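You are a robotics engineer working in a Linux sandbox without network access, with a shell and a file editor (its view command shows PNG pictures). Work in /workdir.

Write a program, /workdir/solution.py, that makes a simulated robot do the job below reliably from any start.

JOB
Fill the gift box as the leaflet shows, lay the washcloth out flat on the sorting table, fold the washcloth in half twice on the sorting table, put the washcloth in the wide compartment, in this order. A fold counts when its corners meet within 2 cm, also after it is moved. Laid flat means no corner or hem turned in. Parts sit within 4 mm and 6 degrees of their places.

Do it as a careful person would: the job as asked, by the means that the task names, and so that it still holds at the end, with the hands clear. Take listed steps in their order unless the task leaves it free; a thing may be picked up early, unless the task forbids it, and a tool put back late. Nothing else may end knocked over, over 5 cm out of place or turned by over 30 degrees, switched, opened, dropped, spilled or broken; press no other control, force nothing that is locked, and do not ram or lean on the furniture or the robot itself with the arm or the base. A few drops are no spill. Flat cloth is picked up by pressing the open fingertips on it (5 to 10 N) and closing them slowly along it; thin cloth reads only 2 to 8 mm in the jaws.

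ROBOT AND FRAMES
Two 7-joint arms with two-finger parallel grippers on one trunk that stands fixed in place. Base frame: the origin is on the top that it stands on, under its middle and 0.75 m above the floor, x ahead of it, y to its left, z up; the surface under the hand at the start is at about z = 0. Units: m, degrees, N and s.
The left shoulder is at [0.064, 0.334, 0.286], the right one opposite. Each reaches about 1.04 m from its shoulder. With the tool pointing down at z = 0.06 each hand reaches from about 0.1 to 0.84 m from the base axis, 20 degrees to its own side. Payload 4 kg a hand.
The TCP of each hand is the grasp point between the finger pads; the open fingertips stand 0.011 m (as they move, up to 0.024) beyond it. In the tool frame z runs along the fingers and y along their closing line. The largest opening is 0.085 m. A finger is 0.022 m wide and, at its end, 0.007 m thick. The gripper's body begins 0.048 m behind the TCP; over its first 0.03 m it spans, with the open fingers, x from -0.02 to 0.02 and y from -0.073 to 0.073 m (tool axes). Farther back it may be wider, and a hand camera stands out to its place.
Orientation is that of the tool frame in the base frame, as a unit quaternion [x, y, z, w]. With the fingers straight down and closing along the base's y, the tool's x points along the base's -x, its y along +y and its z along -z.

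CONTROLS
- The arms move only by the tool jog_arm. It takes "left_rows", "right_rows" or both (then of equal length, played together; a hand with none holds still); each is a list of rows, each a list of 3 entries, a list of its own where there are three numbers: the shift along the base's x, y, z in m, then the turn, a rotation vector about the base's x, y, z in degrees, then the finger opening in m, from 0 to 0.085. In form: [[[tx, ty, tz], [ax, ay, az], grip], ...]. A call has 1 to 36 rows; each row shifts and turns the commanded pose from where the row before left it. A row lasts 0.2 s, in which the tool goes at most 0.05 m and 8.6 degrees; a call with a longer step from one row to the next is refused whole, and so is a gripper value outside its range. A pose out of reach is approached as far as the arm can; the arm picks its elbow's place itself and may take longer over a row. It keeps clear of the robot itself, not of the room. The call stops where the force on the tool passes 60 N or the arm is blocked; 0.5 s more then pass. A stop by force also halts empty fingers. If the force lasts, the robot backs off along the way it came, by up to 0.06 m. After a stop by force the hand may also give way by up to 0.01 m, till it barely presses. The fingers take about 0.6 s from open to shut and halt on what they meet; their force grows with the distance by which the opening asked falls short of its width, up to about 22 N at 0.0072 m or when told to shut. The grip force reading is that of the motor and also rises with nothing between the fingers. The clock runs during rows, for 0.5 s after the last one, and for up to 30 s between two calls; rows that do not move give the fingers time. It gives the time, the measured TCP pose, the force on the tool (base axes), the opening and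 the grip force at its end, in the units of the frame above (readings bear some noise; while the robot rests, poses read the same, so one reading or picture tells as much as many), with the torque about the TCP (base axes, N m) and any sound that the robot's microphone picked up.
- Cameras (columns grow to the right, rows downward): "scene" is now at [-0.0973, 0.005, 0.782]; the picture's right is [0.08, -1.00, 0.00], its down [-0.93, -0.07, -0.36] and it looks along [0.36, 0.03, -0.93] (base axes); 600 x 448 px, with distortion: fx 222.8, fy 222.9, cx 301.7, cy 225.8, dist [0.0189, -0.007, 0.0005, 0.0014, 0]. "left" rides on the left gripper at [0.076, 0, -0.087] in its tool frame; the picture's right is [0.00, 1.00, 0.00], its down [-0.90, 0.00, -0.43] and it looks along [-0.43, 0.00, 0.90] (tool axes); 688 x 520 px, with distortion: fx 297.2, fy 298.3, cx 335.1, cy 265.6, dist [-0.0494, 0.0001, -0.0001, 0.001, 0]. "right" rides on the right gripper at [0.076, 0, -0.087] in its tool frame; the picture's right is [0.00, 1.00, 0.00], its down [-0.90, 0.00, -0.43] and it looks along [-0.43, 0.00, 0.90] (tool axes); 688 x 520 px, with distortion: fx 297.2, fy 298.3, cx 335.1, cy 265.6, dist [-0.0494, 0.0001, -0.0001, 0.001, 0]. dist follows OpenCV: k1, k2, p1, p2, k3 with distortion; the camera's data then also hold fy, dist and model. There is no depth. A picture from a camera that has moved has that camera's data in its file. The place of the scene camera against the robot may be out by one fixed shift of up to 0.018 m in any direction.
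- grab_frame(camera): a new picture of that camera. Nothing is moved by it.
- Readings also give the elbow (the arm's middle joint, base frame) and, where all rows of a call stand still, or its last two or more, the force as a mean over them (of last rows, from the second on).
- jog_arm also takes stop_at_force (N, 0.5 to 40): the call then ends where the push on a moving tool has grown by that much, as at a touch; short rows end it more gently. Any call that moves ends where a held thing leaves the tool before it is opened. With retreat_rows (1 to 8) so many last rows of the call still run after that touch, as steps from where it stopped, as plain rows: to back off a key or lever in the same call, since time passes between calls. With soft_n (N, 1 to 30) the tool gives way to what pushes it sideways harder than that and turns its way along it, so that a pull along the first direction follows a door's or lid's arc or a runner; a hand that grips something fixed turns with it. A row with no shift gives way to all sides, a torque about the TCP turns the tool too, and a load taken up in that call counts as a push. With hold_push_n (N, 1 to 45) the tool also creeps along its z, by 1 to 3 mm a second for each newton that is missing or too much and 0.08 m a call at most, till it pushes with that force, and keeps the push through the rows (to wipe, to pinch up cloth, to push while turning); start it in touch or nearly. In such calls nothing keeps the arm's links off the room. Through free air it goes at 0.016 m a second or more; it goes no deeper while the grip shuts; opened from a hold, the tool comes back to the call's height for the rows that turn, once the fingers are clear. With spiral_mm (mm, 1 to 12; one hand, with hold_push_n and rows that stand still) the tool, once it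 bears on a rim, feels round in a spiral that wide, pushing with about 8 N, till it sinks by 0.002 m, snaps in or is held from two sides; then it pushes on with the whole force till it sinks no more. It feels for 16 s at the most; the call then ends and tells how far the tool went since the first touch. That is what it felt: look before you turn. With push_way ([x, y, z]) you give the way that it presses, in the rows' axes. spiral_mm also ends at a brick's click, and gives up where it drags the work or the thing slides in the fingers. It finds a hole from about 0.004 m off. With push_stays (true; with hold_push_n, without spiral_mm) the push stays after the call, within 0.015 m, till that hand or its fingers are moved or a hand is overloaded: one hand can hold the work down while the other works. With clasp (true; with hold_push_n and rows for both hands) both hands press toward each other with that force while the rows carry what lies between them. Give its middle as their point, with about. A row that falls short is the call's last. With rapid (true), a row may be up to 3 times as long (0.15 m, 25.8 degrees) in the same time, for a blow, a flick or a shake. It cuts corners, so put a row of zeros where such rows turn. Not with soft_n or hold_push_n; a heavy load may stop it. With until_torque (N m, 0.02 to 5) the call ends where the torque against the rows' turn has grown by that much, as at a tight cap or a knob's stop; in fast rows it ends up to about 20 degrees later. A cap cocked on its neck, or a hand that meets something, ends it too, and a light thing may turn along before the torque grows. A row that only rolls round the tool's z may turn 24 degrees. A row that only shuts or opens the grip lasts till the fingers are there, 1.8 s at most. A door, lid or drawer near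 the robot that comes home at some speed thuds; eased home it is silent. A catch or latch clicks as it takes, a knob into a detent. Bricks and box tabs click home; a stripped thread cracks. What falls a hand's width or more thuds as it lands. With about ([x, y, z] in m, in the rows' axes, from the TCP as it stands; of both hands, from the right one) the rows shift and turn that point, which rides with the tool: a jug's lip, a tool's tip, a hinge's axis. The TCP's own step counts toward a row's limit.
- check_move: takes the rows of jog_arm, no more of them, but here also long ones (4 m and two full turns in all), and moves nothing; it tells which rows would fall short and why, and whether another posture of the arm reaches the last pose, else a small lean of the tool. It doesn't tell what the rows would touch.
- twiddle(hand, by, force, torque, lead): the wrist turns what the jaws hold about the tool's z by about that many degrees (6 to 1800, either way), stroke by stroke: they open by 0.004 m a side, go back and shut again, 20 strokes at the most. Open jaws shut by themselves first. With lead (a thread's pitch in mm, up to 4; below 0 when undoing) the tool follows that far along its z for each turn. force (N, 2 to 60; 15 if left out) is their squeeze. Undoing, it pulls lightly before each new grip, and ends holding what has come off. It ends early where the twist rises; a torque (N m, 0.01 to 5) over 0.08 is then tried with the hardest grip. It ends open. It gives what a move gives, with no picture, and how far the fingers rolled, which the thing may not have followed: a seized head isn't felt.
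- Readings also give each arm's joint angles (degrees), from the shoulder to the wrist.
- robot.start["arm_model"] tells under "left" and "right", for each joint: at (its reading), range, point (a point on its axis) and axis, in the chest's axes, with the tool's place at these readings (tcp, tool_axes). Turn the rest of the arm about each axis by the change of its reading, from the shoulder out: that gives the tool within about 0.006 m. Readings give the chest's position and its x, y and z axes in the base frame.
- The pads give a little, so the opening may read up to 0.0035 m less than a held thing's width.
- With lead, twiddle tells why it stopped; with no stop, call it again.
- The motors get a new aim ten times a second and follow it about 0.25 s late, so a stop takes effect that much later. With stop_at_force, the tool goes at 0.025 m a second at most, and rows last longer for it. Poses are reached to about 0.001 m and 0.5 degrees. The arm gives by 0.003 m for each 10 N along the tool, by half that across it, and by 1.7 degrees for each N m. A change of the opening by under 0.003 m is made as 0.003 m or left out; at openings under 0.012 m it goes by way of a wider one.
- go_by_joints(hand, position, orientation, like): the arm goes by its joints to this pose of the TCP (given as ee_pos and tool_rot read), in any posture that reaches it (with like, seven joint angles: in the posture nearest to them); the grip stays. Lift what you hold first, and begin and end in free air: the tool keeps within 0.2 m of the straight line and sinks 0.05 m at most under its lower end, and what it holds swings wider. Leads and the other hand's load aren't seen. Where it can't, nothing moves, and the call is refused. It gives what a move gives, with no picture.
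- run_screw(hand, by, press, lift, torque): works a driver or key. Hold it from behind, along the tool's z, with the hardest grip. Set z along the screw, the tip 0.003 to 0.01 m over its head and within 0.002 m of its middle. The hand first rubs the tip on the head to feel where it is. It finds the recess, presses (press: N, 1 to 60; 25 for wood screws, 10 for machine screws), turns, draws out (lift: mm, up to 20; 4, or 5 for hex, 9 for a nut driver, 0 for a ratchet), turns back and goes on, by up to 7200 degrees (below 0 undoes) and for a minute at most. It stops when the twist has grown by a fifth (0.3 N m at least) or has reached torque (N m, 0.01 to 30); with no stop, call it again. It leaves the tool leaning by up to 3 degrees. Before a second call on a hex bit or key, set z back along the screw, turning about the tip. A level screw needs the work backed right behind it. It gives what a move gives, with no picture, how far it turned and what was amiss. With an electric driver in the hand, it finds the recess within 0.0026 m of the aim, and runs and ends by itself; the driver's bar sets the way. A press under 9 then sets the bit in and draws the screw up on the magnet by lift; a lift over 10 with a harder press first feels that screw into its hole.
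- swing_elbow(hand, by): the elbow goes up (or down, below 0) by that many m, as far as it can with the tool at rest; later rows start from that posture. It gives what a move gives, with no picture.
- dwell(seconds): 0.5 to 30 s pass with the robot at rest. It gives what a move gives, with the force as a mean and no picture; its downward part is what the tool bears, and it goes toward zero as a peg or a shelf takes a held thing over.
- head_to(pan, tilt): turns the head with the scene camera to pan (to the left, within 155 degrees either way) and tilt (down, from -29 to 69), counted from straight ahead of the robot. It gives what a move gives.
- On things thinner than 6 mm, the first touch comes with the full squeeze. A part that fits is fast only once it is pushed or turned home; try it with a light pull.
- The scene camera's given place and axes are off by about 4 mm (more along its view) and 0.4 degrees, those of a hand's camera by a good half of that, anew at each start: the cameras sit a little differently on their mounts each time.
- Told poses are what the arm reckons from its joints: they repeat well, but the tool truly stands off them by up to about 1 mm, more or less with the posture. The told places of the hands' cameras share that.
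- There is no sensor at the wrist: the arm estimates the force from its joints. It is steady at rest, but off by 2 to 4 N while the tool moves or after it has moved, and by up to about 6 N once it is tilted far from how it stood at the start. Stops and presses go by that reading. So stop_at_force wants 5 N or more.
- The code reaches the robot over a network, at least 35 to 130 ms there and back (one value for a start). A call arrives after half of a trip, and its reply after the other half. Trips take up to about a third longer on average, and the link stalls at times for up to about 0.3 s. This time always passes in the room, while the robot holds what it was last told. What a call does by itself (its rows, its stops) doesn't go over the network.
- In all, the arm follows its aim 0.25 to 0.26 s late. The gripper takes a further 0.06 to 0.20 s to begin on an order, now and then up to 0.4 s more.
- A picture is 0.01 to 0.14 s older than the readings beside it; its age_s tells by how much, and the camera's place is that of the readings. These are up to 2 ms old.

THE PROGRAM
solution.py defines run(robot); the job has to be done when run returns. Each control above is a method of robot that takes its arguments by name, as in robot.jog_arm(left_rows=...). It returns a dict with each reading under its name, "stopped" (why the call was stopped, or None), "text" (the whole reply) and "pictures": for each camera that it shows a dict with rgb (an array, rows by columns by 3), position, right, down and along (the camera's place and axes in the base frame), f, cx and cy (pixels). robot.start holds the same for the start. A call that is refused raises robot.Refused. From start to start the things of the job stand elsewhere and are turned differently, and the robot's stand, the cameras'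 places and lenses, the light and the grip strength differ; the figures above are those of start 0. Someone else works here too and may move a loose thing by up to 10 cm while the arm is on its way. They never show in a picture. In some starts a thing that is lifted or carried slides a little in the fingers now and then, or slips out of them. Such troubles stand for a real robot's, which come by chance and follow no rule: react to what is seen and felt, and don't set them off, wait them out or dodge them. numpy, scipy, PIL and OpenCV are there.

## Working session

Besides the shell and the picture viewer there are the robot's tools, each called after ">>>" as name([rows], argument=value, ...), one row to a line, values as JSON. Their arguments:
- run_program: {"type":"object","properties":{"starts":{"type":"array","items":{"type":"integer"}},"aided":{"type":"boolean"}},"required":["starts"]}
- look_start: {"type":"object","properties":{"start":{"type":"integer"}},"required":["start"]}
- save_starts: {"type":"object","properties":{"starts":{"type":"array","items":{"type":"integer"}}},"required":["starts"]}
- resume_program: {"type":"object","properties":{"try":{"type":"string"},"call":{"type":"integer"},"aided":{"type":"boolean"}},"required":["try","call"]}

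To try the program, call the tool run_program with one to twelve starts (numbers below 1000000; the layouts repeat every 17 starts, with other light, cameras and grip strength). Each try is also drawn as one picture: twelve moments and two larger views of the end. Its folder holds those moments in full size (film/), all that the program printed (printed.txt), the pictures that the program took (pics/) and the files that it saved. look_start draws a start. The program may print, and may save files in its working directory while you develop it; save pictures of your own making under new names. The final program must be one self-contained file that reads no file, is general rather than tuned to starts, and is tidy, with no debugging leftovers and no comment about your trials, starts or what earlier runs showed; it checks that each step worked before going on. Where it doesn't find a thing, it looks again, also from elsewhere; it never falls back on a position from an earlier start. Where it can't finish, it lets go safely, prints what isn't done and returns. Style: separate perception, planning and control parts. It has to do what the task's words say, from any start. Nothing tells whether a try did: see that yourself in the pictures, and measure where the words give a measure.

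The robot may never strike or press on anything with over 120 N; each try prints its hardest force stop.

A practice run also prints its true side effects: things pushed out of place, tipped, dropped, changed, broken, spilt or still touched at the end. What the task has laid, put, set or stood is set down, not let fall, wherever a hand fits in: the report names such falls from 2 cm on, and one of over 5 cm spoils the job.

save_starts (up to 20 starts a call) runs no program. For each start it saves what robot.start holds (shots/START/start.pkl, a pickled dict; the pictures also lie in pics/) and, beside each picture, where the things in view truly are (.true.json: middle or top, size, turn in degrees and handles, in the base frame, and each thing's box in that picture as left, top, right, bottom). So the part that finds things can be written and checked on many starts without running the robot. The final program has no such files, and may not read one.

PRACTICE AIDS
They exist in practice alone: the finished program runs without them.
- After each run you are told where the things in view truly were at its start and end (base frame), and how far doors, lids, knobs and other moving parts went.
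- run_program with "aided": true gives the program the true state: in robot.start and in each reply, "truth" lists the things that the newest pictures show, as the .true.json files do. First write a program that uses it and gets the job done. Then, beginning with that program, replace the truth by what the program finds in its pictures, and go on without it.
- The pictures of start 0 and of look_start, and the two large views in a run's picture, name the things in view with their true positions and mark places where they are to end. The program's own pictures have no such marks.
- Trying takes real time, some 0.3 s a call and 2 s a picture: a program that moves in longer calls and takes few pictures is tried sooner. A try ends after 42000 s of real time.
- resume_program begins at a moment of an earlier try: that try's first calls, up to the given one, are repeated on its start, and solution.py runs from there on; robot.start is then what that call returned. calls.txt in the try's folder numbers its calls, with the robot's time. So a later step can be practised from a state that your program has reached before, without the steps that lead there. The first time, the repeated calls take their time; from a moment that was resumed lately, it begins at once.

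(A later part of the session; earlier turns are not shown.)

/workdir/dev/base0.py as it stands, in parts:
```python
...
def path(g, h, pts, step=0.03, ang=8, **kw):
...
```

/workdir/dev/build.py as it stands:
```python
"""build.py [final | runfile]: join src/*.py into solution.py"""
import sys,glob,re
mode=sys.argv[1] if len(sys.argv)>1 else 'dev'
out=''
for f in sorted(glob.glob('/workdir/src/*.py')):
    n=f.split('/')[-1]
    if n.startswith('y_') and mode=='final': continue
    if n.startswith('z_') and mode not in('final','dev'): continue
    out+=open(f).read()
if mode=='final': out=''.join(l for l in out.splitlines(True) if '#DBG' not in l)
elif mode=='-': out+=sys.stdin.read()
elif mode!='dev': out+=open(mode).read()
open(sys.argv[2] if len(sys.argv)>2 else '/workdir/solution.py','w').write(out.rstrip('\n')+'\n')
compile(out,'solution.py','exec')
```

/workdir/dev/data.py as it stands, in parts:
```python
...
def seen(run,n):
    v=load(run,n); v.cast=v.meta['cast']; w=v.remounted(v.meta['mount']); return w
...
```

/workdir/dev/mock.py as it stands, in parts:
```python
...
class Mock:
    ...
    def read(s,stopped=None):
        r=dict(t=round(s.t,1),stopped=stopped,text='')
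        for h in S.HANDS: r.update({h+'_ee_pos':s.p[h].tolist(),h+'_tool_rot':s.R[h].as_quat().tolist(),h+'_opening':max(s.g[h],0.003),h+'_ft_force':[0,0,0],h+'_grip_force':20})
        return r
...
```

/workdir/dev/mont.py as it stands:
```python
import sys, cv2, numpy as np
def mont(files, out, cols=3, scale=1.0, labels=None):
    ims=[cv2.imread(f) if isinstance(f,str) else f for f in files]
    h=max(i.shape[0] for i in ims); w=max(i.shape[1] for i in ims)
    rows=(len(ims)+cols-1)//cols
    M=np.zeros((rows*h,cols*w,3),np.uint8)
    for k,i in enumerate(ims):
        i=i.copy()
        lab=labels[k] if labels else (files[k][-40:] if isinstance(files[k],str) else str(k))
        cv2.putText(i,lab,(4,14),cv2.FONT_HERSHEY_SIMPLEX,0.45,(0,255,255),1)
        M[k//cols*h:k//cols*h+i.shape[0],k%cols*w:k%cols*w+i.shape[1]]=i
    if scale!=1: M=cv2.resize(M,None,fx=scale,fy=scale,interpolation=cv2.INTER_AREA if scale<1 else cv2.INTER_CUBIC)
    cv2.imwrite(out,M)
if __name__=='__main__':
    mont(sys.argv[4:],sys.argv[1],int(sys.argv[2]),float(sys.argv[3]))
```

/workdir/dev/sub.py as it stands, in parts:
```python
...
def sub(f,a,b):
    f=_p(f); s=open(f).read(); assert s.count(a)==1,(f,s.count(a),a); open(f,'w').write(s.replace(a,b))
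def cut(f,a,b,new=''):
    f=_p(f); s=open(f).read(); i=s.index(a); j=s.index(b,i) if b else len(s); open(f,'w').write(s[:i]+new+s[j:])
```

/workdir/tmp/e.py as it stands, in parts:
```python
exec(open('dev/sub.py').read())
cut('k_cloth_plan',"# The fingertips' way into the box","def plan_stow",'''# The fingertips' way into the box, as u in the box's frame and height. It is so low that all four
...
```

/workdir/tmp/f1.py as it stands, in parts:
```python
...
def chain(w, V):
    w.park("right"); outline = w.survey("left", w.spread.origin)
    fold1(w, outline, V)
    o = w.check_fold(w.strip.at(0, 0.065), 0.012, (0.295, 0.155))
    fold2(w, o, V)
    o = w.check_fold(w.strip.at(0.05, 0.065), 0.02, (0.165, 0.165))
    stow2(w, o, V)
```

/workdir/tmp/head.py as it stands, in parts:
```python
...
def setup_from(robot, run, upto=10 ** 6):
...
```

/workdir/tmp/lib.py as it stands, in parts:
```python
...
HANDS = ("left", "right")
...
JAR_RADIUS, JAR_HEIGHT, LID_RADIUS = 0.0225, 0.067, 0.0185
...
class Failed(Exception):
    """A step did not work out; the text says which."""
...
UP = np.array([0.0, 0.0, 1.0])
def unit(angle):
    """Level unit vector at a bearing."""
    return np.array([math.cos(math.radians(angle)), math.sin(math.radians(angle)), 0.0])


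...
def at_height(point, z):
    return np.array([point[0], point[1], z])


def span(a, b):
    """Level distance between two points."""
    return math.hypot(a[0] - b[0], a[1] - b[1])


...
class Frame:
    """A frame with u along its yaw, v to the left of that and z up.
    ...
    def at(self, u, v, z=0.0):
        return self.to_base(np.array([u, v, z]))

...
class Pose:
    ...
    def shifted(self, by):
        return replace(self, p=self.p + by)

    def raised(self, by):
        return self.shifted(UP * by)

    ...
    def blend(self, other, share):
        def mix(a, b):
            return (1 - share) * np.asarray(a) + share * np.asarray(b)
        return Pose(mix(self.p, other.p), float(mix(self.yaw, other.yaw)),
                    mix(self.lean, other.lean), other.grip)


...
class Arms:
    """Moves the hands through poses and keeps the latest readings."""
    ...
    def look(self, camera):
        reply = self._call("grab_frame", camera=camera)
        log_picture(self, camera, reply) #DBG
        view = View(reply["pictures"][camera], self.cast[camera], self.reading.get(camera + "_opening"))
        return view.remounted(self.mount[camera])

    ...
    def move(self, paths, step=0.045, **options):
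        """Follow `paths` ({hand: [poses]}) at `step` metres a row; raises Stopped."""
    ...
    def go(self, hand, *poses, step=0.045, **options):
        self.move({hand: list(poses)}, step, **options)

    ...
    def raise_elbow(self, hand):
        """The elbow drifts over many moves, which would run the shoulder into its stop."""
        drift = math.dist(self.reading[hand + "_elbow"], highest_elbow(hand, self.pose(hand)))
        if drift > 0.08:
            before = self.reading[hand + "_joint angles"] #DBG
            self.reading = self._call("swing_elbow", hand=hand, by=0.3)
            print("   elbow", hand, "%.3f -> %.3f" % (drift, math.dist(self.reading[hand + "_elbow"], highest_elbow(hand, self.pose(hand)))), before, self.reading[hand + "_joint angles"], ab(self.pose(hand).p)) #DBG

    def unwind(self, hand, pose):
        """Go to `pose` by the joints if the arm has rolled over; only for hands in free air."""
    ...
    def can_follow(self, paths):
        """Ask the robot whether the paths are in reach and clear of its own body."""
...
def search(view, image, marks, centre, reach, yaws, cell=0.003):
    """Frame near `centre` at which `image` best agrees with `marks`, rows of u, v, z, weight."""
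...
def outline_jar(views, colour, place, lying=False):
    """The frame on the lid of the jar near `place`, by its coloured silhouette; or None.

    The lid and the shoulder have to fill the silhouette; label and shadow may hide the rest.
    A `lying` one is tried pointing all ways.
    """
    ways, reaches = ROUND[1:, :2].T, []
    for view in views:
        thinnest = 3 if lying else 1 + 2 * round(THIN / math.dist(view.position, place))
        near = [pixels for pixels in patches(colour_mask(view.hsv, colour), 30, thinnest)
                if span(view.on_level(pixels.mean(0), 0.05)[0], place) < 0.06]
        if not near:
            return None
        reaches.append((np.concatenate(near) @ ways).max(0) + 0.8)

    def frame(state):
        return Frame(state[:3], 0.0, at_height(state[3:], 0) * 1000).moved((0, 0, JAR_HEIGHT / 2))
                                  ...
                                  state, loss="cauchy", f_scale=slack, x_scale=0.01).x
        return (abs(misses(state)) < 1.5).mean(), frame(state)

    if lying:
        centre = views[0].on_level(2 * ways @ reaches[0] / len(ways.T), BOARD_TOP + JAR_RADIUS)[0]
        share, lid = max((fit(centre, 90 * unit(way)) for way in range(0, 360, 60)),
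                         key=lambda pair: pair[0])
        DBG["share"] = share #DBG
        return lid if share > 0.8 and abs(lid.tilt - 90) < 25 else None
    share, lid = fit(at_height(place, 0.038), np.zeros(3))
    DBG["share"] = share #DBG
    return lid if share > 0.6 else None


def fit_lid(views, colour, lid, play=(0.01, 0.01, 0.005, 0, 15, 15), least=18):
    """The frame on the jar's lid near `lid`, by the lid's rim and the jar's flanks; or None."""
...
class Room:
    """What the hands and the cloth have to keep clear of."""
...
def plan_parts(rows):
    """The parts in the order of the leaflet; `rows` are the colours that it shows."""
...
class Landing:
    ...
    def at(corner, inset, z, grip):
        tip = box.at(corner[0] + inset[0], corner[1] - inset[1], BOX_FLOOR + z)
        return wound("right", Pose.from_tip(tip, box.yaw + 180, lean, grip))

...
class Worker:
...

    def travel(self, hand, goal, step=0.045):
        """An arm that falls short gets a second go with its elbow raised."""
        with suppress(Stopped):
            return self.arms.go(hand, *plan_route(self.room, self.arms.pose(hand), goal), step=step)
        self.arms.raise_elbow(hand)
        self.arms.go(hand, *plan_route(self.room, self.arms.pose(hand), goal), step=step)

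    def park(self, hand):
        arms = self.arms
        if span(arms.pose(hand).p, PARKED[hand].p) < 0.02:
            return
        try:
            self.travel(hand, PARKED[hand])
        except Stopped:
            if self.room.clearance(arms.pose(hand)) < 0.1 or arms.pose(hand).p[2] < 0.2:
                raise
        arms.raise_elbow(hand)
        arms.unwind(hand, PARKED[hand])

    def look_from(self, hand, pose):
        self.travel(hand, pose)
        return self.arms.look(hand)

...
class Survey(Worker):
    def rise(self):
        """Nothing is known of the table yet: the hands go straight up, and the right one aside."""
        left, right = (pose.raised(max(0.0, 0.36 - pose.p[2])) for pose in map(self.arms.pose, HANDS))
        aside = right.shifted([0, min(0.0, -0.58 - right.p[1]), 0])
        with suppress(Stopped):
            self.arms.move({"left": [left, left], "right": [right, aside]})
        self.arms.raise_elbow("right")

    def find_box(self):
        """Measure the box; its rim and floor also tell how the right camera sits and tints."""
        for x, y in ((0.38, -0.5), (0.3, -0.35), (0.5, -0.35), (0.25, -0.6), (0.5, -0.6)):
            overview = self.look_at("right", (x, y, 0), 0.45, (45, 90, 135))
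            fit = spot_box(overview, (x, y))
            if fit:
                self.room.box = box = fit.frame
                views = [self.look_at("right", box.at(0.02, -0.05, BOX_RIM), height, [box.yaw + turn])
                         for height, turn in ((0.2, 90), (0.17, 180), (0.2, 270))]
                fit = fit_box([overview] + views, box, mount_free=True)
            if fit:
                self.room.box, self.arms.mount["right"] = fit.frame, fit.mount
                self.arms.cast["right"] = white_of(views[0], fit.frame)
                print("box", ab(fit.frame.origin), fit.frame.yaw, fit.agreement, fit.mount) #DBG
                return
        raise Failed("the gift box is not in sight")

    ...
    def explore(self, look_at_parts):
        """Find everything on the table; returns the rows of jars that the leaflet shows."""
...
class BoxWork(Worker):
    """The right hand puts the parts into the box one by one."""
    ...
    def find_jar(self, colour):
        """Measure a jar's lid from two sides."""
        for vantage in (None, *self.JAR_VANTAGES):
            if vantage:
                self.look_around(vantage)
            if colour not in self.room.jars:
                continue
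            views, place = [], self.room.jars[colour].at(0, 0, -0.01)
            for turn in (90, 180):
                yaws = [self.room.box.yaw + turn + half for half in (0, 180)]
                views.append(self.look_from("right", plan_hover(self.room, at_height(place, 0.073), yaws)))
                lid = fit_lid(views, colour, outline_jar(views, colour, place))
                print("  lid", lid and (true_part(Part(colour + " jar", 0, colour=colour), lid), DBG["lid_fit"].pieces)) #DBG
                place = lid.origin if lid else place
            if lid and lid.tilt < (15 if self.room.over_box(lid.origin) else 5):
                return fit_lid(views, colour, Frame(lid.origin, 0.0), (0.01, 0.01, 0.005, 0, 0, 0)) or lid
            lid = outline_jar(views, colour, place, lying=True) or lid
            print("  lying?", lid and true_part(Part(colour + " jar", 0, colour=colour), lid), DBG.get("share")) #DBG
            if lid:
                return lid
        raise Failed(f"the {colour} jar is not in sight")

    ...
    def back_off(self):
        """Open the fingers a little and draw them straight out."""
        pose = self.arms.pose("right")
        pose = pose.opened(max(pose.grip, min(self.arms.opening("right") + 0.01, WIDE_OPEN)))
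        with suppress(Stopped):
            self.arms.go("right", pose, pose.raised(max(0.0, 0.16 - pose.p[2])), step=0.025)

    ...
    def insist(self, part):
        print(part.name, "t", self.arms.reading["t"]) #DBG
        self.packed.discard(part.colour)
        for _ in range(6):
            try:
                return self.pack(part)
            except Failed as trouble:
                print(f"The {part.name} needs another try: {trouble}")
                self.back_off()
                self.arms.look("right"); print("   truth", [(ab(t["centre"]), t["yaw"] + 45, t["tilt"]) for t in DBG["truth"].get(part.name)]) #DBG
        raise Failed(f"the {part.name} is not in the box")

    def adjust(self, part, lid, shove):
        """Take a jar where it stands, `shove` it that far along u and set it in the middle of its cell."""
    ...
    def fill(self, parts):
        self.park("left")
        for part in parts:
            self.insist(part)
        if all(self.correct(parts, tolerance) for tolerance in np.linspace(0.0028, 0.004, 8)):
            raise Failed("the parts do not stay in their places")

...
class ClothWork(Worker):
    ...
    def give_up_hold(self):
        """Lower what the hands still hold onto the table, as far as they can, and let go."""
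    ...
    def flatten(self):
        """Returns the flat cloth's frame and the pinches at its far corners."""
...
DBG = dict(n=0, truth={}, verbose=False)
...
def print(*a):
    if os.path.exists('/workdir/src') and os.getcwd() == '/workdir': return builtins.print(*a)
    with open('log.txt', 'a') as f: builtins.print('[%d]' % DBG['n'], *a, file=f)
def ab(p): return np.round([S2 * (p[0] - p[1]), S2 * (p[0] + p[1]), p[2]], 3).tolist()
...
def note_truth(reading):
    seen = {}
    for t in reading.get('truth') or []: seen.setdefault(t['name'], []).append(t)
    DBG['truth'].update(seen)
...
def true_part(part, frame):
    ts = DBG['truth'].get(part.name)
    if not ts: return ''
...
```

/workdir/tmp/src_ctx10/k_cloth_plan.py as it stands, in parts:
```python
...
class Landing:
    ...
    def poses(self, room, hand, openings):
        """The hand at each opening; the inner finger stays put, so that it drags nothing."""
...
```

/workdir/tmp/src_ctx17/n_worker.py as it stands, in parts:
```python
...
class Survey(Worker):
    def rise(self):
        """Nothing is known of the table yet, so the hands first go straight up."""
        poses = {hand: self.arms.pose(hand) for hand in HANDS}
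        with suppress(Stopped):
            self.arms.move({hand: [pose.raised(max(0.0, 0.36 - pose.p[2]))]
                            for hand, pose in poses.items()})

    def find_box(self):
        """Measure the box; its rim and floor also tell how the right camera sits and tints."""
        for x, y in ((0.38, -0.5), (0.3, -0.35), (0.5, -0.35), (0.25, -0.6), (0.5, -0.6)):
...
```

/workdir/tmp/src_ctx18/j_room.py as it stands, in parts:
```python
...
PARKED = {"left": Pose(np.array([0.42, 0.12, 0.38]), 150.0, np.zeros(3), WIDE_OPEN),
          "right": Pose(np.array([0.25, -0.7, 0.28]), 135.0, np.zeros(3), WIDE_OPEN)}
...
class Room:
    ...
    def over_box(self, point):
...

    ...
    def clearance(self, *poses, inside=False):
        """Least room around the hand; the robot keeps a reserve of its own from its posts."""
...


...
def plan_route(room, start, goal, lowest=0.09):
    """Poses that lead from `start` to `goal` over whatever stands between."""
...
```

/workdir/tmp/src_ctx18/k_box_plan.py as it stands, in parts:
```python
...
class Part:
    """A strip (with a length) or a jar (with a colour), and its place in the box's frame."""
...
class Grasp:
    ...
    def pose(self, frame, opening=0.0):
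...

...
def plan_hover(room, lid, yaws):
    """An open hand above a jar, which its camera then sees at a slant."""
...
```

```bash
cd /workdir && python3 - <<'E'
exec(open('dev/sub.py').read())
sub('f_parts','round(THIN / math.dist','round(0.9 / math.dist')
sub('f_parts','if share > 0.8 and abs(lid.tilt - 90) < 25','if share > 0.87 and abs(lid.tilt - 90) < 25')
sub('f_parts','return lid if share > 0.6 else None','return lid if share > 0.55 else None')
cut('o_box_job','            views, place = [], self.room.jars[colour].at(0, 0, -0.01)','        raise Failed(f"the {colour} jar is not in sight")','''            views, lid = [], self.room.jars[colour]
            place = lid.at(0, 0, -0.01)
            for turn in (90, 180):
                yaws = [self.room.box.yaw + turn + half for half in (0, 180)]
                views.append(self.look_from("right", plan_hover(self.room, at_height(place, 0.073), yaws)))
                lid = fit_lid(views, colour, outline_jar(views, colour, place)) or fit_lid(views, colour, lid)
                print("  lid", lid and (true_part(Part(colour + " jar", 0, colour=colour), lid), DBG["lid_fit"].pieces)) #DBG
                place = lid.origin if lid else place
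            if lid and lid.tilt < (15 if self.room.over_box(lid.origin) else 5):
                return fit_lid(views, colour, Frame(lid.origin, 0.0), (0.01, 0.01, 0.005, 0, 0, 0)) or lid
            if lid is None or lid.tilt > 35:
                lid = outline_jar(views, colour, place, lying=True) or lid
                print("  lying?", lid and true_part(Part(colour + " jar", 0, colour=colour), lid), DBG.get("share")) #DBG
            if lid:
                return lid
''')
cut('n_worker','    def travel(','    def park(','''    def travel(self, hand, goal, step=0.045):
        """An arm that falls short gets a second go with its elbow raised, if need be by a detour."""
        arms = self.arms
        with suppress(Stopped):
            return arms.go(hand, *plan_route(self.room, arms.pose(hand), goal), step=step)
        arms.raise_elbow(hand)
        direct = plan_route(self.room, arms.pose(hand), goal)
        routes = itertools.chain([direct], plan_detours(self.room, arms.pose(hand), goal))
        arms.go(hand, *next((route for route in routes if arms.can_follow({hand: route})), direct), step=step)

''')
cut('n_worker','        left, right = (pose.raised(max(0.0, 0.36','    def find_box(','''        poses = {hand: self.arms.pose(hand) for hand in HANDS}
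        with suppress(Stopped):
            self.arms.move({hand: [pose.raised(max(0.0, 0.36 - pose.p[2]))] for hand, pose in poses.items()})
        with suppress(Failed):
            self.arms.unwind("right", PARKED["right"].raised(0.08))

''')
s=open('src/j_room.py').read().rstrip('\n')
s+='''


def plan_detours(room, start, goal):
    """Routes that begin with a step aside, the roomiest first."""
    need = min(0.01, room.clearance(start) - 0.003)
    asides = [start.shifted(0.06 * unit(way) + UP * rise) for rise in (0.04, 0.0) for way in range(0, 360, 45)]
    for aside in sorted(asides, key=room.clearance, reverse=True):
        if room.clearance(start.blend(aside, 0.5), aside) > need:
            yield [aside] + plan_route(room, aside, goal)


'''
open('src/j_room.py','w').write(s)
sub('o_box_job','''                self.back_off()
                self.arms.look("right"); print("   truth"''','''                self.back_off()
                if isinstance(trouble, Stopped):
                    with suppress(Failed):
                        self.park("right")
                self.arms.look("right"); print("   truth"''')
E
tail -c 300 tmp/src_ctx18/j_room.py | od -c | tail -3; head -3 src/k_box_plan.py; cat > tmp/lyt.py <<'E'
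exec(open('/workdir/dev/data.py').read())
import re
for d in sorted(glob.glob('runs/1[0-4]*')):
    if not os.path.exists(d+'/log.txt'): continue
    for l in open(d+'/log.txt'):
        if 'lying?' in l and re.search(r't(8\d|9\d)/',l): builtins.print(d,l.strip())
E
python3 tmp/lyt.py | head -20
```

```text
0000420   p   [   2   ]       >       e   n   d   .   p   [   2   ]   ]
0000440       +       [   g   o   a   l   ]  \n  \n  \n
0000454
# ======================================================================================
# Planning: the parts of the gift box
# ======================================================================================
runs/123_start164 [3]   lying? [-0.3, -0.8, -0.2] y0.0 t90/92.0@126 0.9791666666666666
runs/124_start164 [3]   lying? [-0.2, -0.5, -0.2] y0.0 t90/91.9@126 0.9791666666666666
runs/124_start164 [8]   lying? [-0.3, -0.8, -0.5] y0.0 t90/92.5@127 0.9791666666666666
runs/124_start164 [11]   lying? [0.1, -0.7, 0.1] y0.0 t90/94.1@0 0.9375
runs/124_start164 [16]   lying? [-0.4, -0.9, 0.2] y0.0 t90/93.1@-0 0.9791666666666666
runs/124_start164 [19]   lying? [0.3, -0.9, 1.0] y0.0 t90/92.8@0 1.0
runs/124_start164 [24]   lying? [-0.0, -0.2, -0.9] y0.0 t90/95.2@0 1.0
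runs/124_start164 [27]   lying? [0.4, 0.0, 0.5] y0.0 t90/87.7@89 1.0
runs/124_start164 [32]   lying? [0.0, -0.0, -0.1] y0.0 t90/90.8@89 1.0
runs/124_start164 [37]   lying? [-0.0, -0.5, -0.0] y0.0 t90/87.6@89 1.0
runs/124_start164 [44]   lying? [-0.0, -0.2, -0.4] y0.0 t90/92.1@90 1.0
```

```bash
cd /workdir && cat > tmp/lyt.py <<'E'
exec(open('/workdir/dev/data.py').read())
run='124_start164'
for n in (3,8,11,16,19,24,27,32,37,44):
    V=[seen(run,n-1),seen(run,n)]
    for name,ts in V[1].T.items():
        t=ts[0]
        if name.endswith(' jar') and t.get('tilt',0)>60:
            col=name.split()[0]; out=[]
            for off in ((0,0),(0.02,0),(-0.02,0),(0,0.02),(0,-0.02)):
                lid=Frame(at_height(np.array(t['centre'])+[*off,0],0.073),0.0); place=lid.at(0,0,-0.01); views=[]
                for v in V:
                    views.append(v); lid=fit_lid(views,col,outline_jar(views,col,place)) or fit_lid(views,col,lid); place=lid.origin if lid else place
                a=lid and round(lid.tilt)
                if lid is None or lid.tilt>35: lid=outline_jar(views,col,place,lying=True) or lid
                out.append((a,lid and round(lid.tilt),lid and round(1e3*span(lid.at(0,0,-JAR_HEIGHT/2),t['centre']),1)))
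            builtins.print(n,col,out)
E
python3 tmp/lyt.py; python3 dev/build.py dev
```

```text
3 blue [(None, 92, 0.6), (None, 92, 0.6), (None, 92, 0.6), (96, 92, 0.6), (None, 92, 0.6)]
8 blue [(93, 93, 0.8), (93, 93, 0.8), (93, 93, 0.8), (93, 93, 0.8), (93, 93, 0.8)]
11 blue [(None, 94, 0.7), (None, 94, 0.7), (None, 94, 0.7), (None, 94, 0.7), (85, 94, 0.7)]
16 blue [(90, 93, 1.0), (90, 93, 1.0), (90, 93, 1.0), (90, 93, 1.0), (None, 93, 1.0)]
19 blue [(None, 93, 1.0), (None, 93, 1.0), (None, 93, 1.0), (None, 93, 1.0), (None, 93, 1.0)]
24 blue [(None, 95, 0.2), (None, 95, 0.2), (None, 95, 0.2), (None, 95, 0.2), (None, 95, 0.2)]
27 blue [(94, 88, 0.4), (94, 88, 0.4), (94, 88, 0.4), (94, 88, 0.4), (None, 88, 0.4)]
32 blue [(94, 91, 0.1), (94, 91, 0.1), (94, 91, 0.1), (86, 91, 0.1), (94, 91, 0.1)]
37 blue [(86, 88, 0.5), (93, 88, 0.5), (93, 88, 0.5), (93, 88, 0.5), (93, 88, 0.5)]
44 blue [(93, 92, 0.2), (93, 92, 0.2), (93, 92, 0.2), (93, 92, 0.2), (93, 92, 0.2)]
```

```bash
cd /workdir && sed -n 505,514p runs/143_start207/calls.txt && cat > tmp/r40.py <<'E'
def run(robot):
    note_truth(robot.start)
    arms, room, w = setup_from(robot, '143_start207', 107)
    print(arms.reading['left_joint angles'], ab(arms.pose('left').p), arms.pose('left').yaw)
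    w.give_up_hold()
    cloth, plans = w.flatten()
    print('flat', arms.reading['t'])
E
cat tmp/head.py tmp/r40.py | python3 dev/build.py -
```

```text
505 963.6 s grab_frame
506 964.2 s check_move
507 968.5 s jog_arm
508 968.6 s grab_frame
509 969.7 s jog_arm
510 970.5 s jog_arm
511 972.1 s jog_arm
512 973.8 s jog_arm
513 974.6 s jog_arm
514 975.9 s jog_arm
```

>>> resume_program(try="143_start207", call=510, aided=true)

```text
start 207: the program ran to its end; ended at 1118 s after 76 calls; force stops 0; side effects: none; picture: runs/145_start207/film.png
truly, at the start (base frame, m): long strip middle [0.495, -0.481, 0.028], turned -45.0 degrees; short strip middle [0.424, -0.551, 0.028], turned -45.0 degrees; short strip middle [0.46, -0.516, 0.028], turned -45.0 degrees; pink jar middle [0.383, -0.597, 0.04], turned -7.0 degrees; yellow jar middle [0.367, -0.757, 0.038], turned -60.0 degrees; green jar middle [0.33, -0.544, 0.04], turned -32.0 degrees; purple jar middle [0.276, -0.598, 0.04], turned -107.0 degrees; orange jar middle [0.436, -0.65, 0.04], turned 18.0 degrees; blue jar middle [0.329, -0.651, 0.04], turned -82.0 degrees; washcloth middle [-0.035, -0.178, 0.021], its own corners [[0.001, -0.212, 0.003], [-0.044, -0.108, 0.005], [-0.097, -0.195, 0.03], [-0.029, -0.287, 0.003]], 28% lying open; sorting table top [0.292, -0.189, 0.0], turned -45.0 degrees; wide compartment top [0.295, -0.381, 0.01], turned -45.0 degrees; gift leaflet middle [0.433, -0.083, 0.133], turned -54.0 degrees; teal t-shirt middle [0.536, -0.788, 0.037], its own corners (two of the hem, then the upper outer ends) [[0.592, -0.845, 0.002], [0.532, -0.801, 0.001], [0.567, -0.688, 0.001], [0.515, -0.885, 0.001]], the middle of its top edge [0.486, -0.72, 0.005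], 19% lying open; gift board middle [0.336, -0.498, 0.01], turned -45.0 degrees; gift box middle [0.257, -0.419, 0.031], turned -45.0 degrees
truly, at the end (base frame, m): long strip middle [0.194, -0.482, 0.03], turned -45.0 degrees; short strip middle [0.174, -0.462, 0.03], turned 45.0 degrees; short strip middle [0.214, -0.503, 0.03], turned -135.0 degrees; pink jar middle [0.172, -0.423, 0.043], turned -7.0 degrees; yellow jar middle [0.213, -0.464, 0.043], turned 13.0 degrees; green jar middle [0.254, -0.504, 0.043], turned -47.0 degrees; purple jar middle [0.135, -0.462, 0.043], turned -107.0 degrees; orange jar middle [0.174, -0.5, 0.043], turned 18.0 degrees; blue jar middle [0.216, -0.544, 0.043], turned -81.0 degrees; washcloth middle [0.164, -0.166, 0.003], its own corners [[0.152, 0.02, 0.003], [-0.02, -0.169, 0.005], [0.172, -0.356, 0.003], [0.34, -0.151, 0.015]], 98% lying open; sorting table top [0.292, -0.189, 0.0], turned -45.0 degrees; wide compartment top [0.294, -0.383, 0.01], turned -45.0 degrees; gift leaflet middle [0.442, -0.077, 0.133], turned -54.0 degrees; gift board middle [0.336, -0.499, 0.01], turned -45.0 degrees; gift box middle [0.256, -0.421, 0.031], turned -45.0 degrees; teal t-shirt middle [0.536, -0.788, 0.037], its own corners (two of the hem, then the upper outer ends) [[0.592, -0.845, 0.002], [0.532, -0.801, 0.001], [0.567, -0.688, 0.001], [0.515, -0.885, 0.001]], the middle of its top edge [0.486, -0.72, 0.005], 19% lying open
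truly, parts that move: right drawer of the table slides from 0 (shut) to 310 (open) mm: 0 at the start, 0 to 0 on the way, 0 at the end; brown mailer right front ear turns from 90 (shut) to 0 (open) degrees: -0 at the start, -0 to -0 on the way, -0 at the end; left drawer of the table slides from 0 (shut) to 310 (open) mm: 0 at the start, 0 to 0 on the way, 0 at the end; brown mailer left front ear turns from 90 (shut) to 0 (open) degrees: -0 at the start, -0 to -0 on the way, -0 at the end; brown mailer front wall turns from 90 (shut) to 0 (open) degrees: 0 at the start, 0 to 0 on the way, 0 at the end
```

```bash
cd /workdir && ls -d runs/14[3-9]* | tail -4 && cut -c1-230 runs/145_start207/log.txt | head -50
```

```text
runs/143_start208
runs/143_start209
runs/143_start210
runs/145_start207
[0]   strip [0.225, -0.031, 0.0] [0.017 0.02  0.018]
[0] [93.6, 59.0, 28.5, 65.2, -27.5, 55.8, -42.2] [0.344, -0.099, 0.043] 157.94284688628903
[0]    jog left t 975.4 [0.344, -0.099, 0.127] goal [0.224, 0.021, 0.293] yaw 158/45 F [-0.6 -1.4 -0.1] op 0.0252 the left arm fell short
[0]      ['left hand out of reach, approached as far as the arm can: row 1 (row 1: the arm would meet the other arm; short by 0.011 m and 0.0 degrees)']
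[0]    check: left hand would fall short: row 1, 2, 3, 4, 5 (row 1: the arm would meet the other arm; short by 0.041 m and 0.0 degrees; another posture of the arm reaches the last pose)
[1] survey t 979.6 area 0.57 flat False ('open 0.56 top 0.037', [[0.091, -0.092, 0.024], [0.245, 0.004, 0.003], [0.336, 0.039, 0.033], [0.281, -0.025, 0.005]])
[2]   pinched left z 0.0056 op 0.0035 gf 3.7 lean [0. 0. 0.] c0:27mm
[3]  trail length 0.340 held c0:9mm end c2:6mm flaw 0.3
[4]   pinched right z 0.0031 op 0.0066 gf 16.5 lean [-2.  2.  0.] c2:82mm
[5]    apex [0.293, 0.064, 0.004] len 0.248 ang 137 flaw 2.5 c1:78mm
[5]    apex [0.184, 0.035, 0.004] len 0.159 ang 125 flaw 1.9 c1:73mm
[5] Flattening starts over: no side corner landed in the open
[5]    elbow right 0.279 -> 0.076 [67.1, -48.8, 82.3, 94.0, 48.5, 93.3, -30.2] [80.1, -20.7, 132.2, 93.5, 16.2, 72.8, 4.1] [0.673, -0.317, 0.281]
[5]    unwind right [80.1, -20.7, 132.2, 93.5, 16.2, 72.8, 4.1]
[5]    -> [-61.8, 16.1, 1.5, 92.5, -0.3, 71.2, 18.5]
[6] survey t 1043.1 area 0.63 flat False ('open 0.60 top 0.066', [[0.105, -0.123, 0.037], [0.248, 0.001, 0.003], [0.419, 0.036, 0.058], [0.325, -0.061, 0.004]])
[7]   pinched left z 0.0052 op 0.0024 gf 31.1 lean [0. 0. 0.] c0:16mm
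[8]  trail length 0.366 held c0:3mm end c2:2mm flaw 0.3
[9]   pinched right z 0.0042 op 0.0046 gf 31.4 lean [ 0. -0.  0.] c2:83mm
[9]    elbow right 0.103 -> 0.025 [-127.5, -34.5, -145.5, 139.3, -59.9, 21.5, -16.5] [-146.3, -30.9, -170.5, 140.0, -26.6, 10.4, -51.1] [0.338, 0.068, 0.027]
[10]    apex [0.235, 0.073, 0.004] len 0.216 ang 94 flaw 0.3 c3:2mm
[11]   pinched right z 0.0031 op 0.0038 gf 5.1 lean [-2. -2.  0.] c3:25mm
[11]  felt 0.2484 {'left': -42.0, 'right': 137.99999999999997} False
[12] survey t 1118.0 area 0.99 flat True ('open 0.98 top 0.015', [[0.093, 0.122, 0.003], [0.105, -0.134, 0.005], [0.373, -0.13, 0.003], [0.347, 0.134, 0.015]])
[12] flat 1118.0
```

```bash
cd /workdir && cat > tmp/r41.py <<'E'
def run(robot):
    arms, room = Arms(robot), Room()
    survey, box = Survey(arms, room), BoxWork(arms, room)
    try:
        box.fill(plan_parts(survey.explore(box.look_around)))
        print("BOX DONE", arms.reading["t"])
    except Exception as trouble:
        import traceback; print(traceback.format_exc()[-900:])
E
cat tmp/r41.py | python3 dev/build.py -
```

```text
(no output)
```

>>> run_program(starts=[189,190,204], aided=true)

```text
start 189: the program ran to its end; ended at 321 s after 201 calls; force stops 0; side effects: none; picture: runs/146_start189/film.png
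truly, at the start (base frame, m): long strip middle [0.531, -0.516, 0.028], turned -45.0 degrees; short strip middle [0.46, -0.587, 0.028], turned -45.0 degrees; short strip middle [0.495, -0.551, 0.028], turned -45.0 degrees; pink jar middle [0.418, -0.633, 0.04], turned -7.0 degrees; yellow jar middle [0.42, -0.769, 0.04], turned -88.0 degrees; green jar middle [0.365, -0.58, 0.04], turned -32.0 degrees; purple jar middle [0.311, -0.633, 0.04], turned -107.0 degrees; orange jar middle [0.475, -0.717, 0.04], turned 19.0 degrees; blue jar middle [0.364, -0.686, 0.04], turned -82.0 degrees; washcloth middle [0.06, -0.143, 0.022], its own corners [[0.095, -0.177, 0.003], [0.057, -0.065, 0.007], [0.008, -0.168, 0.035], [0.061, -0.25, 0.003]], 28% lying open; sorting table top [0.327, -0.224, 0.0], turned -45.0 degrees; wide compartment top [0.33, -0.417, 0.01], turned -45.0 degrees; gift leaflet middle [0.392, -0.066, 0.133], turned -60.0 degrees; gift box middle [0.292, -0.455, 0.031], turned -45.0 degrees; gift board middle [0.371, -0.534, 0.01], turned -45.0 degrees
truly, at the end (base frame, m): long strip middle [0.23, -0.517, 0.03], turned -45.0 degrees; short strip middle [0.209, -0.496, 0.03], turned -135.0 degrees; short strip middle [0.251, -0.537, 0.03], turned -135.0 degrees; pink jar middle [0.209, -0.458, 0.043], turned -6.0 degrees; yellow jar middle [0.249, -0.497, 0.043], turned -88.0 degrees; green jar middle [0.29, -0.54, 0.043], turned -48.0 degrees; purple jar middle [0.17, -0.494, 0.043], turned -108.0 degrees; orange jar middle [0.211, -0.536, 0.043], turned 19.0 degrees; blue jar middle [0.251, -0.577, 0.043], turned -83.0 degrees; washcloth middle [0.06, -0.143, 0.022], its own corners [[0.095, -0.177, 0.003], [0.057, -0.065, 0.007], [0.008,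 -0.168, 0.035], [0.061, -0.25, 0.003]], 28% lying open; sorting table top [0.327, -0.224, 0.0], turned -45.0 degrees; wide compartment top [0.33, -0.417, 0.01], turned -45.0 degrees; gift box middle [0.292, -0.455, 0.031], turned -45.0 degrees; gift board middle [0.371, -0.534, 0.01], turned -45.0 degrees; gift leaflet middle [0.392, -0.066, 0.133], turned -60.0 degrees

start 190: the program ran to its end; ended at 403 s after 226 calls; force stops 0; side effects: none; picture: runs/146_start190/film.png
truly, at the start (base frame, m): long strip middle [0.495, -0.481, 0.028], turned -45.0 degrees; short strip middle [0.424, -0.552, 0.028], turned -45.0 degrees; short strip middle [0.46, -0.516, 0.028], turned -45.0 degrees; pink jar middle [0.383, -0.598, 0.04], turned -7.0 degrees; yellow jar middle [0.367, -0.757, 0.038], turned -60.0 degrees; green jar middle [0.33, -0.544, 0.04], turned -32.0 degrees; purple jar middle [0.276, -0.598, 0.04], turned -107.0 degrees; orange jar middle [0.436, -0.651, 0.04], turned 18.0 degrees; blue jar middle [0.329, -0.651, 0.04], turned -82.0 degrees; washcloth middle [-0.035, -0.178, 0.021], its own corners [[0.001, -0.212, 0.003], [-0.044, -0.108, 0.005], [-0.097, -0.195, 0.03], [-0.029, -0.287, 0.003]], 28% lying open; sorting table top [0.292, -0.189, 0.0], turned -45.0 degrees; wide compartment top [0.295, -0.381, 0.01], turned -45.0 degrees; gift leaflet middle [0.433, -0.083, 0.133], turned -54.0 degrees; gift board middle [0.336, -0.499, 0.01], turned -45.0 degrees; gift box middle [0.257, -0.419, 0.031], turned -45.0 degrees
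truly, at the end (base frame, m): long strip middle [0.196, -0.48, 0.03], turned -45.0 degrees; short strip middle [0.176, -0.46, 0.03], turned 45.0 degrees; short strip middle [0.216, -0.5, 0.03], turned 44.0 degrees; pink jar middle [0.174, -0.421, 0.043], turned -8.0 degrees; yellow jar middle [0.215, -0.463, 0.043], turned 0.0 degrees; green jar middle [0.255, -0.501, 0.043], turned -32.0 degrees; purple jar middle [0.136, -0.459, 0.043], turned -108.0 degrees; orange jar middle [0.177, -0.499, 0.043], turned 18.0 degrees; blue jar middle [0.219, -0.542, 0.043], turned -83.0 degrees; washcloth middle [-0.035, -0.178, 0.021], its own corners [[0.001, -0.212, 0.003], [-0.044, -0.108, 0.005], [-0.097, -0.195, 0.03], [-0.029, -0.287, 0.003]], 28% lying open; sorting table top [0.292, -0.189, 0.0], turned -45.0 degrees; wide compartment top [0.296, -0.381, 0.01], turned -45.0 degrees; gift box middle [0.258, -0.419, 0.031], turned -45.0 degrees; gift board middle [0.336, -0.498, 0.01], turned -45.0 degrees; gift leaflet middle [0.433, -0.083, 0.133], turned -54.0 degrees
truly, parts that move: right drawer of the table slides from 0 (shut) to 310 (open) mm: 0 at the start, 0 to 0 on the way, 0 at the end

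start 204: the program ran to its end; ended at 387 s after 227 calls; force stops 0; side effects: none; picture: runs/146_start204/film.png
truly, at the start (base frame, m): long strip middle [0.566, -0.481, 0.028], turned -45.0 degrees; short strip middle [0.495, -0.551, 0.028], turned -45.0 degrees; short strip middle [0.531, -0.516, 0.028], turned -45.0 degrees; pink jar middle [0.453, -0.597, 0.04], turned -7.0 degrees; yellow jar middle [0.417, -0.743, 0.037], turned 25.0 degrees; green jar middle [0.4, -0.544, 0.04], turned -32.0 degrees; purple jar middle [0.347, -0.598, 0.04], turned -107.0 degrees; orange jar middle [0.54, -0.68, 0.037], turned 95.0 degrees; blue jar middle [0.4, -0.651, 0.04], turned -82.0 degrees; washcloth middle [0.089, -0.157, 0.021], its own corners [[0.121, -0.195, 0.003], [0.082, -0.085, 0.005], [0.023, -0.172, 0.03], [0.092, -0.267, 0.003]], 28% lying open; sorting table top [0.362, -0.189, 0.0], turned -45.0 degrees; wide compartment top [0.365, -0.381, 0.01], turned -45.0 degrees; gift leaflet middle [0.389, -0.051, 0.133], turned -35.0 degrees; gift box middle [0.328, -0.419, 0.031], turned -45.0 degrees; gift board middle [0.407, -0.498, 0.01], turned -45.0 degrees
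truly, at the end (base frame, m): long strip middle [0.266, -0.481, 0.03], turned -45.0 degrees; short strip middle [0.246, -0.46, 0.03], turned -135.0 degrees; short strip middle [0.287, -0.501, 0.03], turned -135.0 degrees; pink jar middle [0.244, -0.423, 0.043], turned -7.0 degrees; yellow jar middle [0.284, -0.461, 0.043], turned 27.0 degrees; green jar middle [0.326, -0.503, 0.043], turned -33.0 degrees; purple jar middle [0.207, -0.459, 0.043], turned -108.0 degrees; orange jar middle [0.248, -0.501, 0.043], turned 111.0 degrees; blue jar middle [0.289, -0.543, 0.043], turned -80.0 degrees; washcloth middle [0.089, -0.157, 0.021], its own corners [[0.121, -0.195, 0.003], [0.082, -0.085, 0.005], [0.023, -0.172, 0.03], [0.092, -0.267, 0.003]], 28% lying open; sorting table top [0.362, -0.189, 0.0], turned -45.0 degrees; wide compartment top [0.366, -0.381, 0.01], turned -45.0 degrees; gift box middle [0.328, -0.419, 0.031], turned -45.0 degrees; gift board middle [0.407, -0.498, 0.01], turned -45.0 degrees; gift leaflet middle [0.389, -0.051, 0.133], turned -35.0 degrees
truly, parts that move: right drawer of the table slides from 0 (shut) to 310 (open) mm: 0 at the start, 0 to 0 on the way, 0 at the end
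```

```bash
cd /workdir; for d in runs/146_*; do echo $d; grep -E "another try|starts over|GAP|DONE|Not done|righting|Error|adjust|handed|once more|unwind|short;|fell short|lid None" $d/log.txt | tr -s ' ' | uniq | cut -c1-150; done; python3 dev/build.py final; wc -l solution.py; grep -n "DBG\|print(" solution.py; awk 'length>110' solution.py | wc -l
```

```text
runs/146_start189
[0] unwind right [-130.9, -38.4, -65.4, 94.6, -35.1, 101.1, -116.5]
[52] BOX DONE 320.8
runs/146_start190
[0] unwind right [-38.6, 5.0, 37.4, 92.5, -2.9, 83.6, -103.8]
[10] The long strip needs another try: stopped in row 4 (right hand): the held thing left the tool; the commanded pose is now the measured one
[32] handed back 0.0012196309098860825 [1.0, -0.4, -0.7] y0.0 t3/0.1@212 op 0.0381
[59] BOX DONE 402.4
runs/146_start204
[0] unwind right [-9.5, 4.5, 26.1, 92.4, -2.0, 83.5, -144.3]
[29] handed back 0.002318097582643938 [-1.0, -1.8, -0.8] y0.0 t4/0.4@29 op 0.0372
[48] handed back 0.0016335208878443114 [0.6, 1.1, -0.1] y0.0 t4/0.3@59 op 0.0387
[60] BOX DONE 387.3
2649 solution.py
1950:                print("Looking around once more:", trouble)
2181:                print(f"The {part.name} needs another try: {trouble}")
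2203:            print(f"The {part.name} was not set right: {trouble}")
2479:                print("Flattening starts over:", trouble)
2631:                print("Folding starts over:", trouble)
2646:        print("Done: the box is filled and the folded washcloth lies in its wide compartment.")
2648:        print(f"Not done: {'; '.join(left_to_do)} ({trouble}).")
11
```

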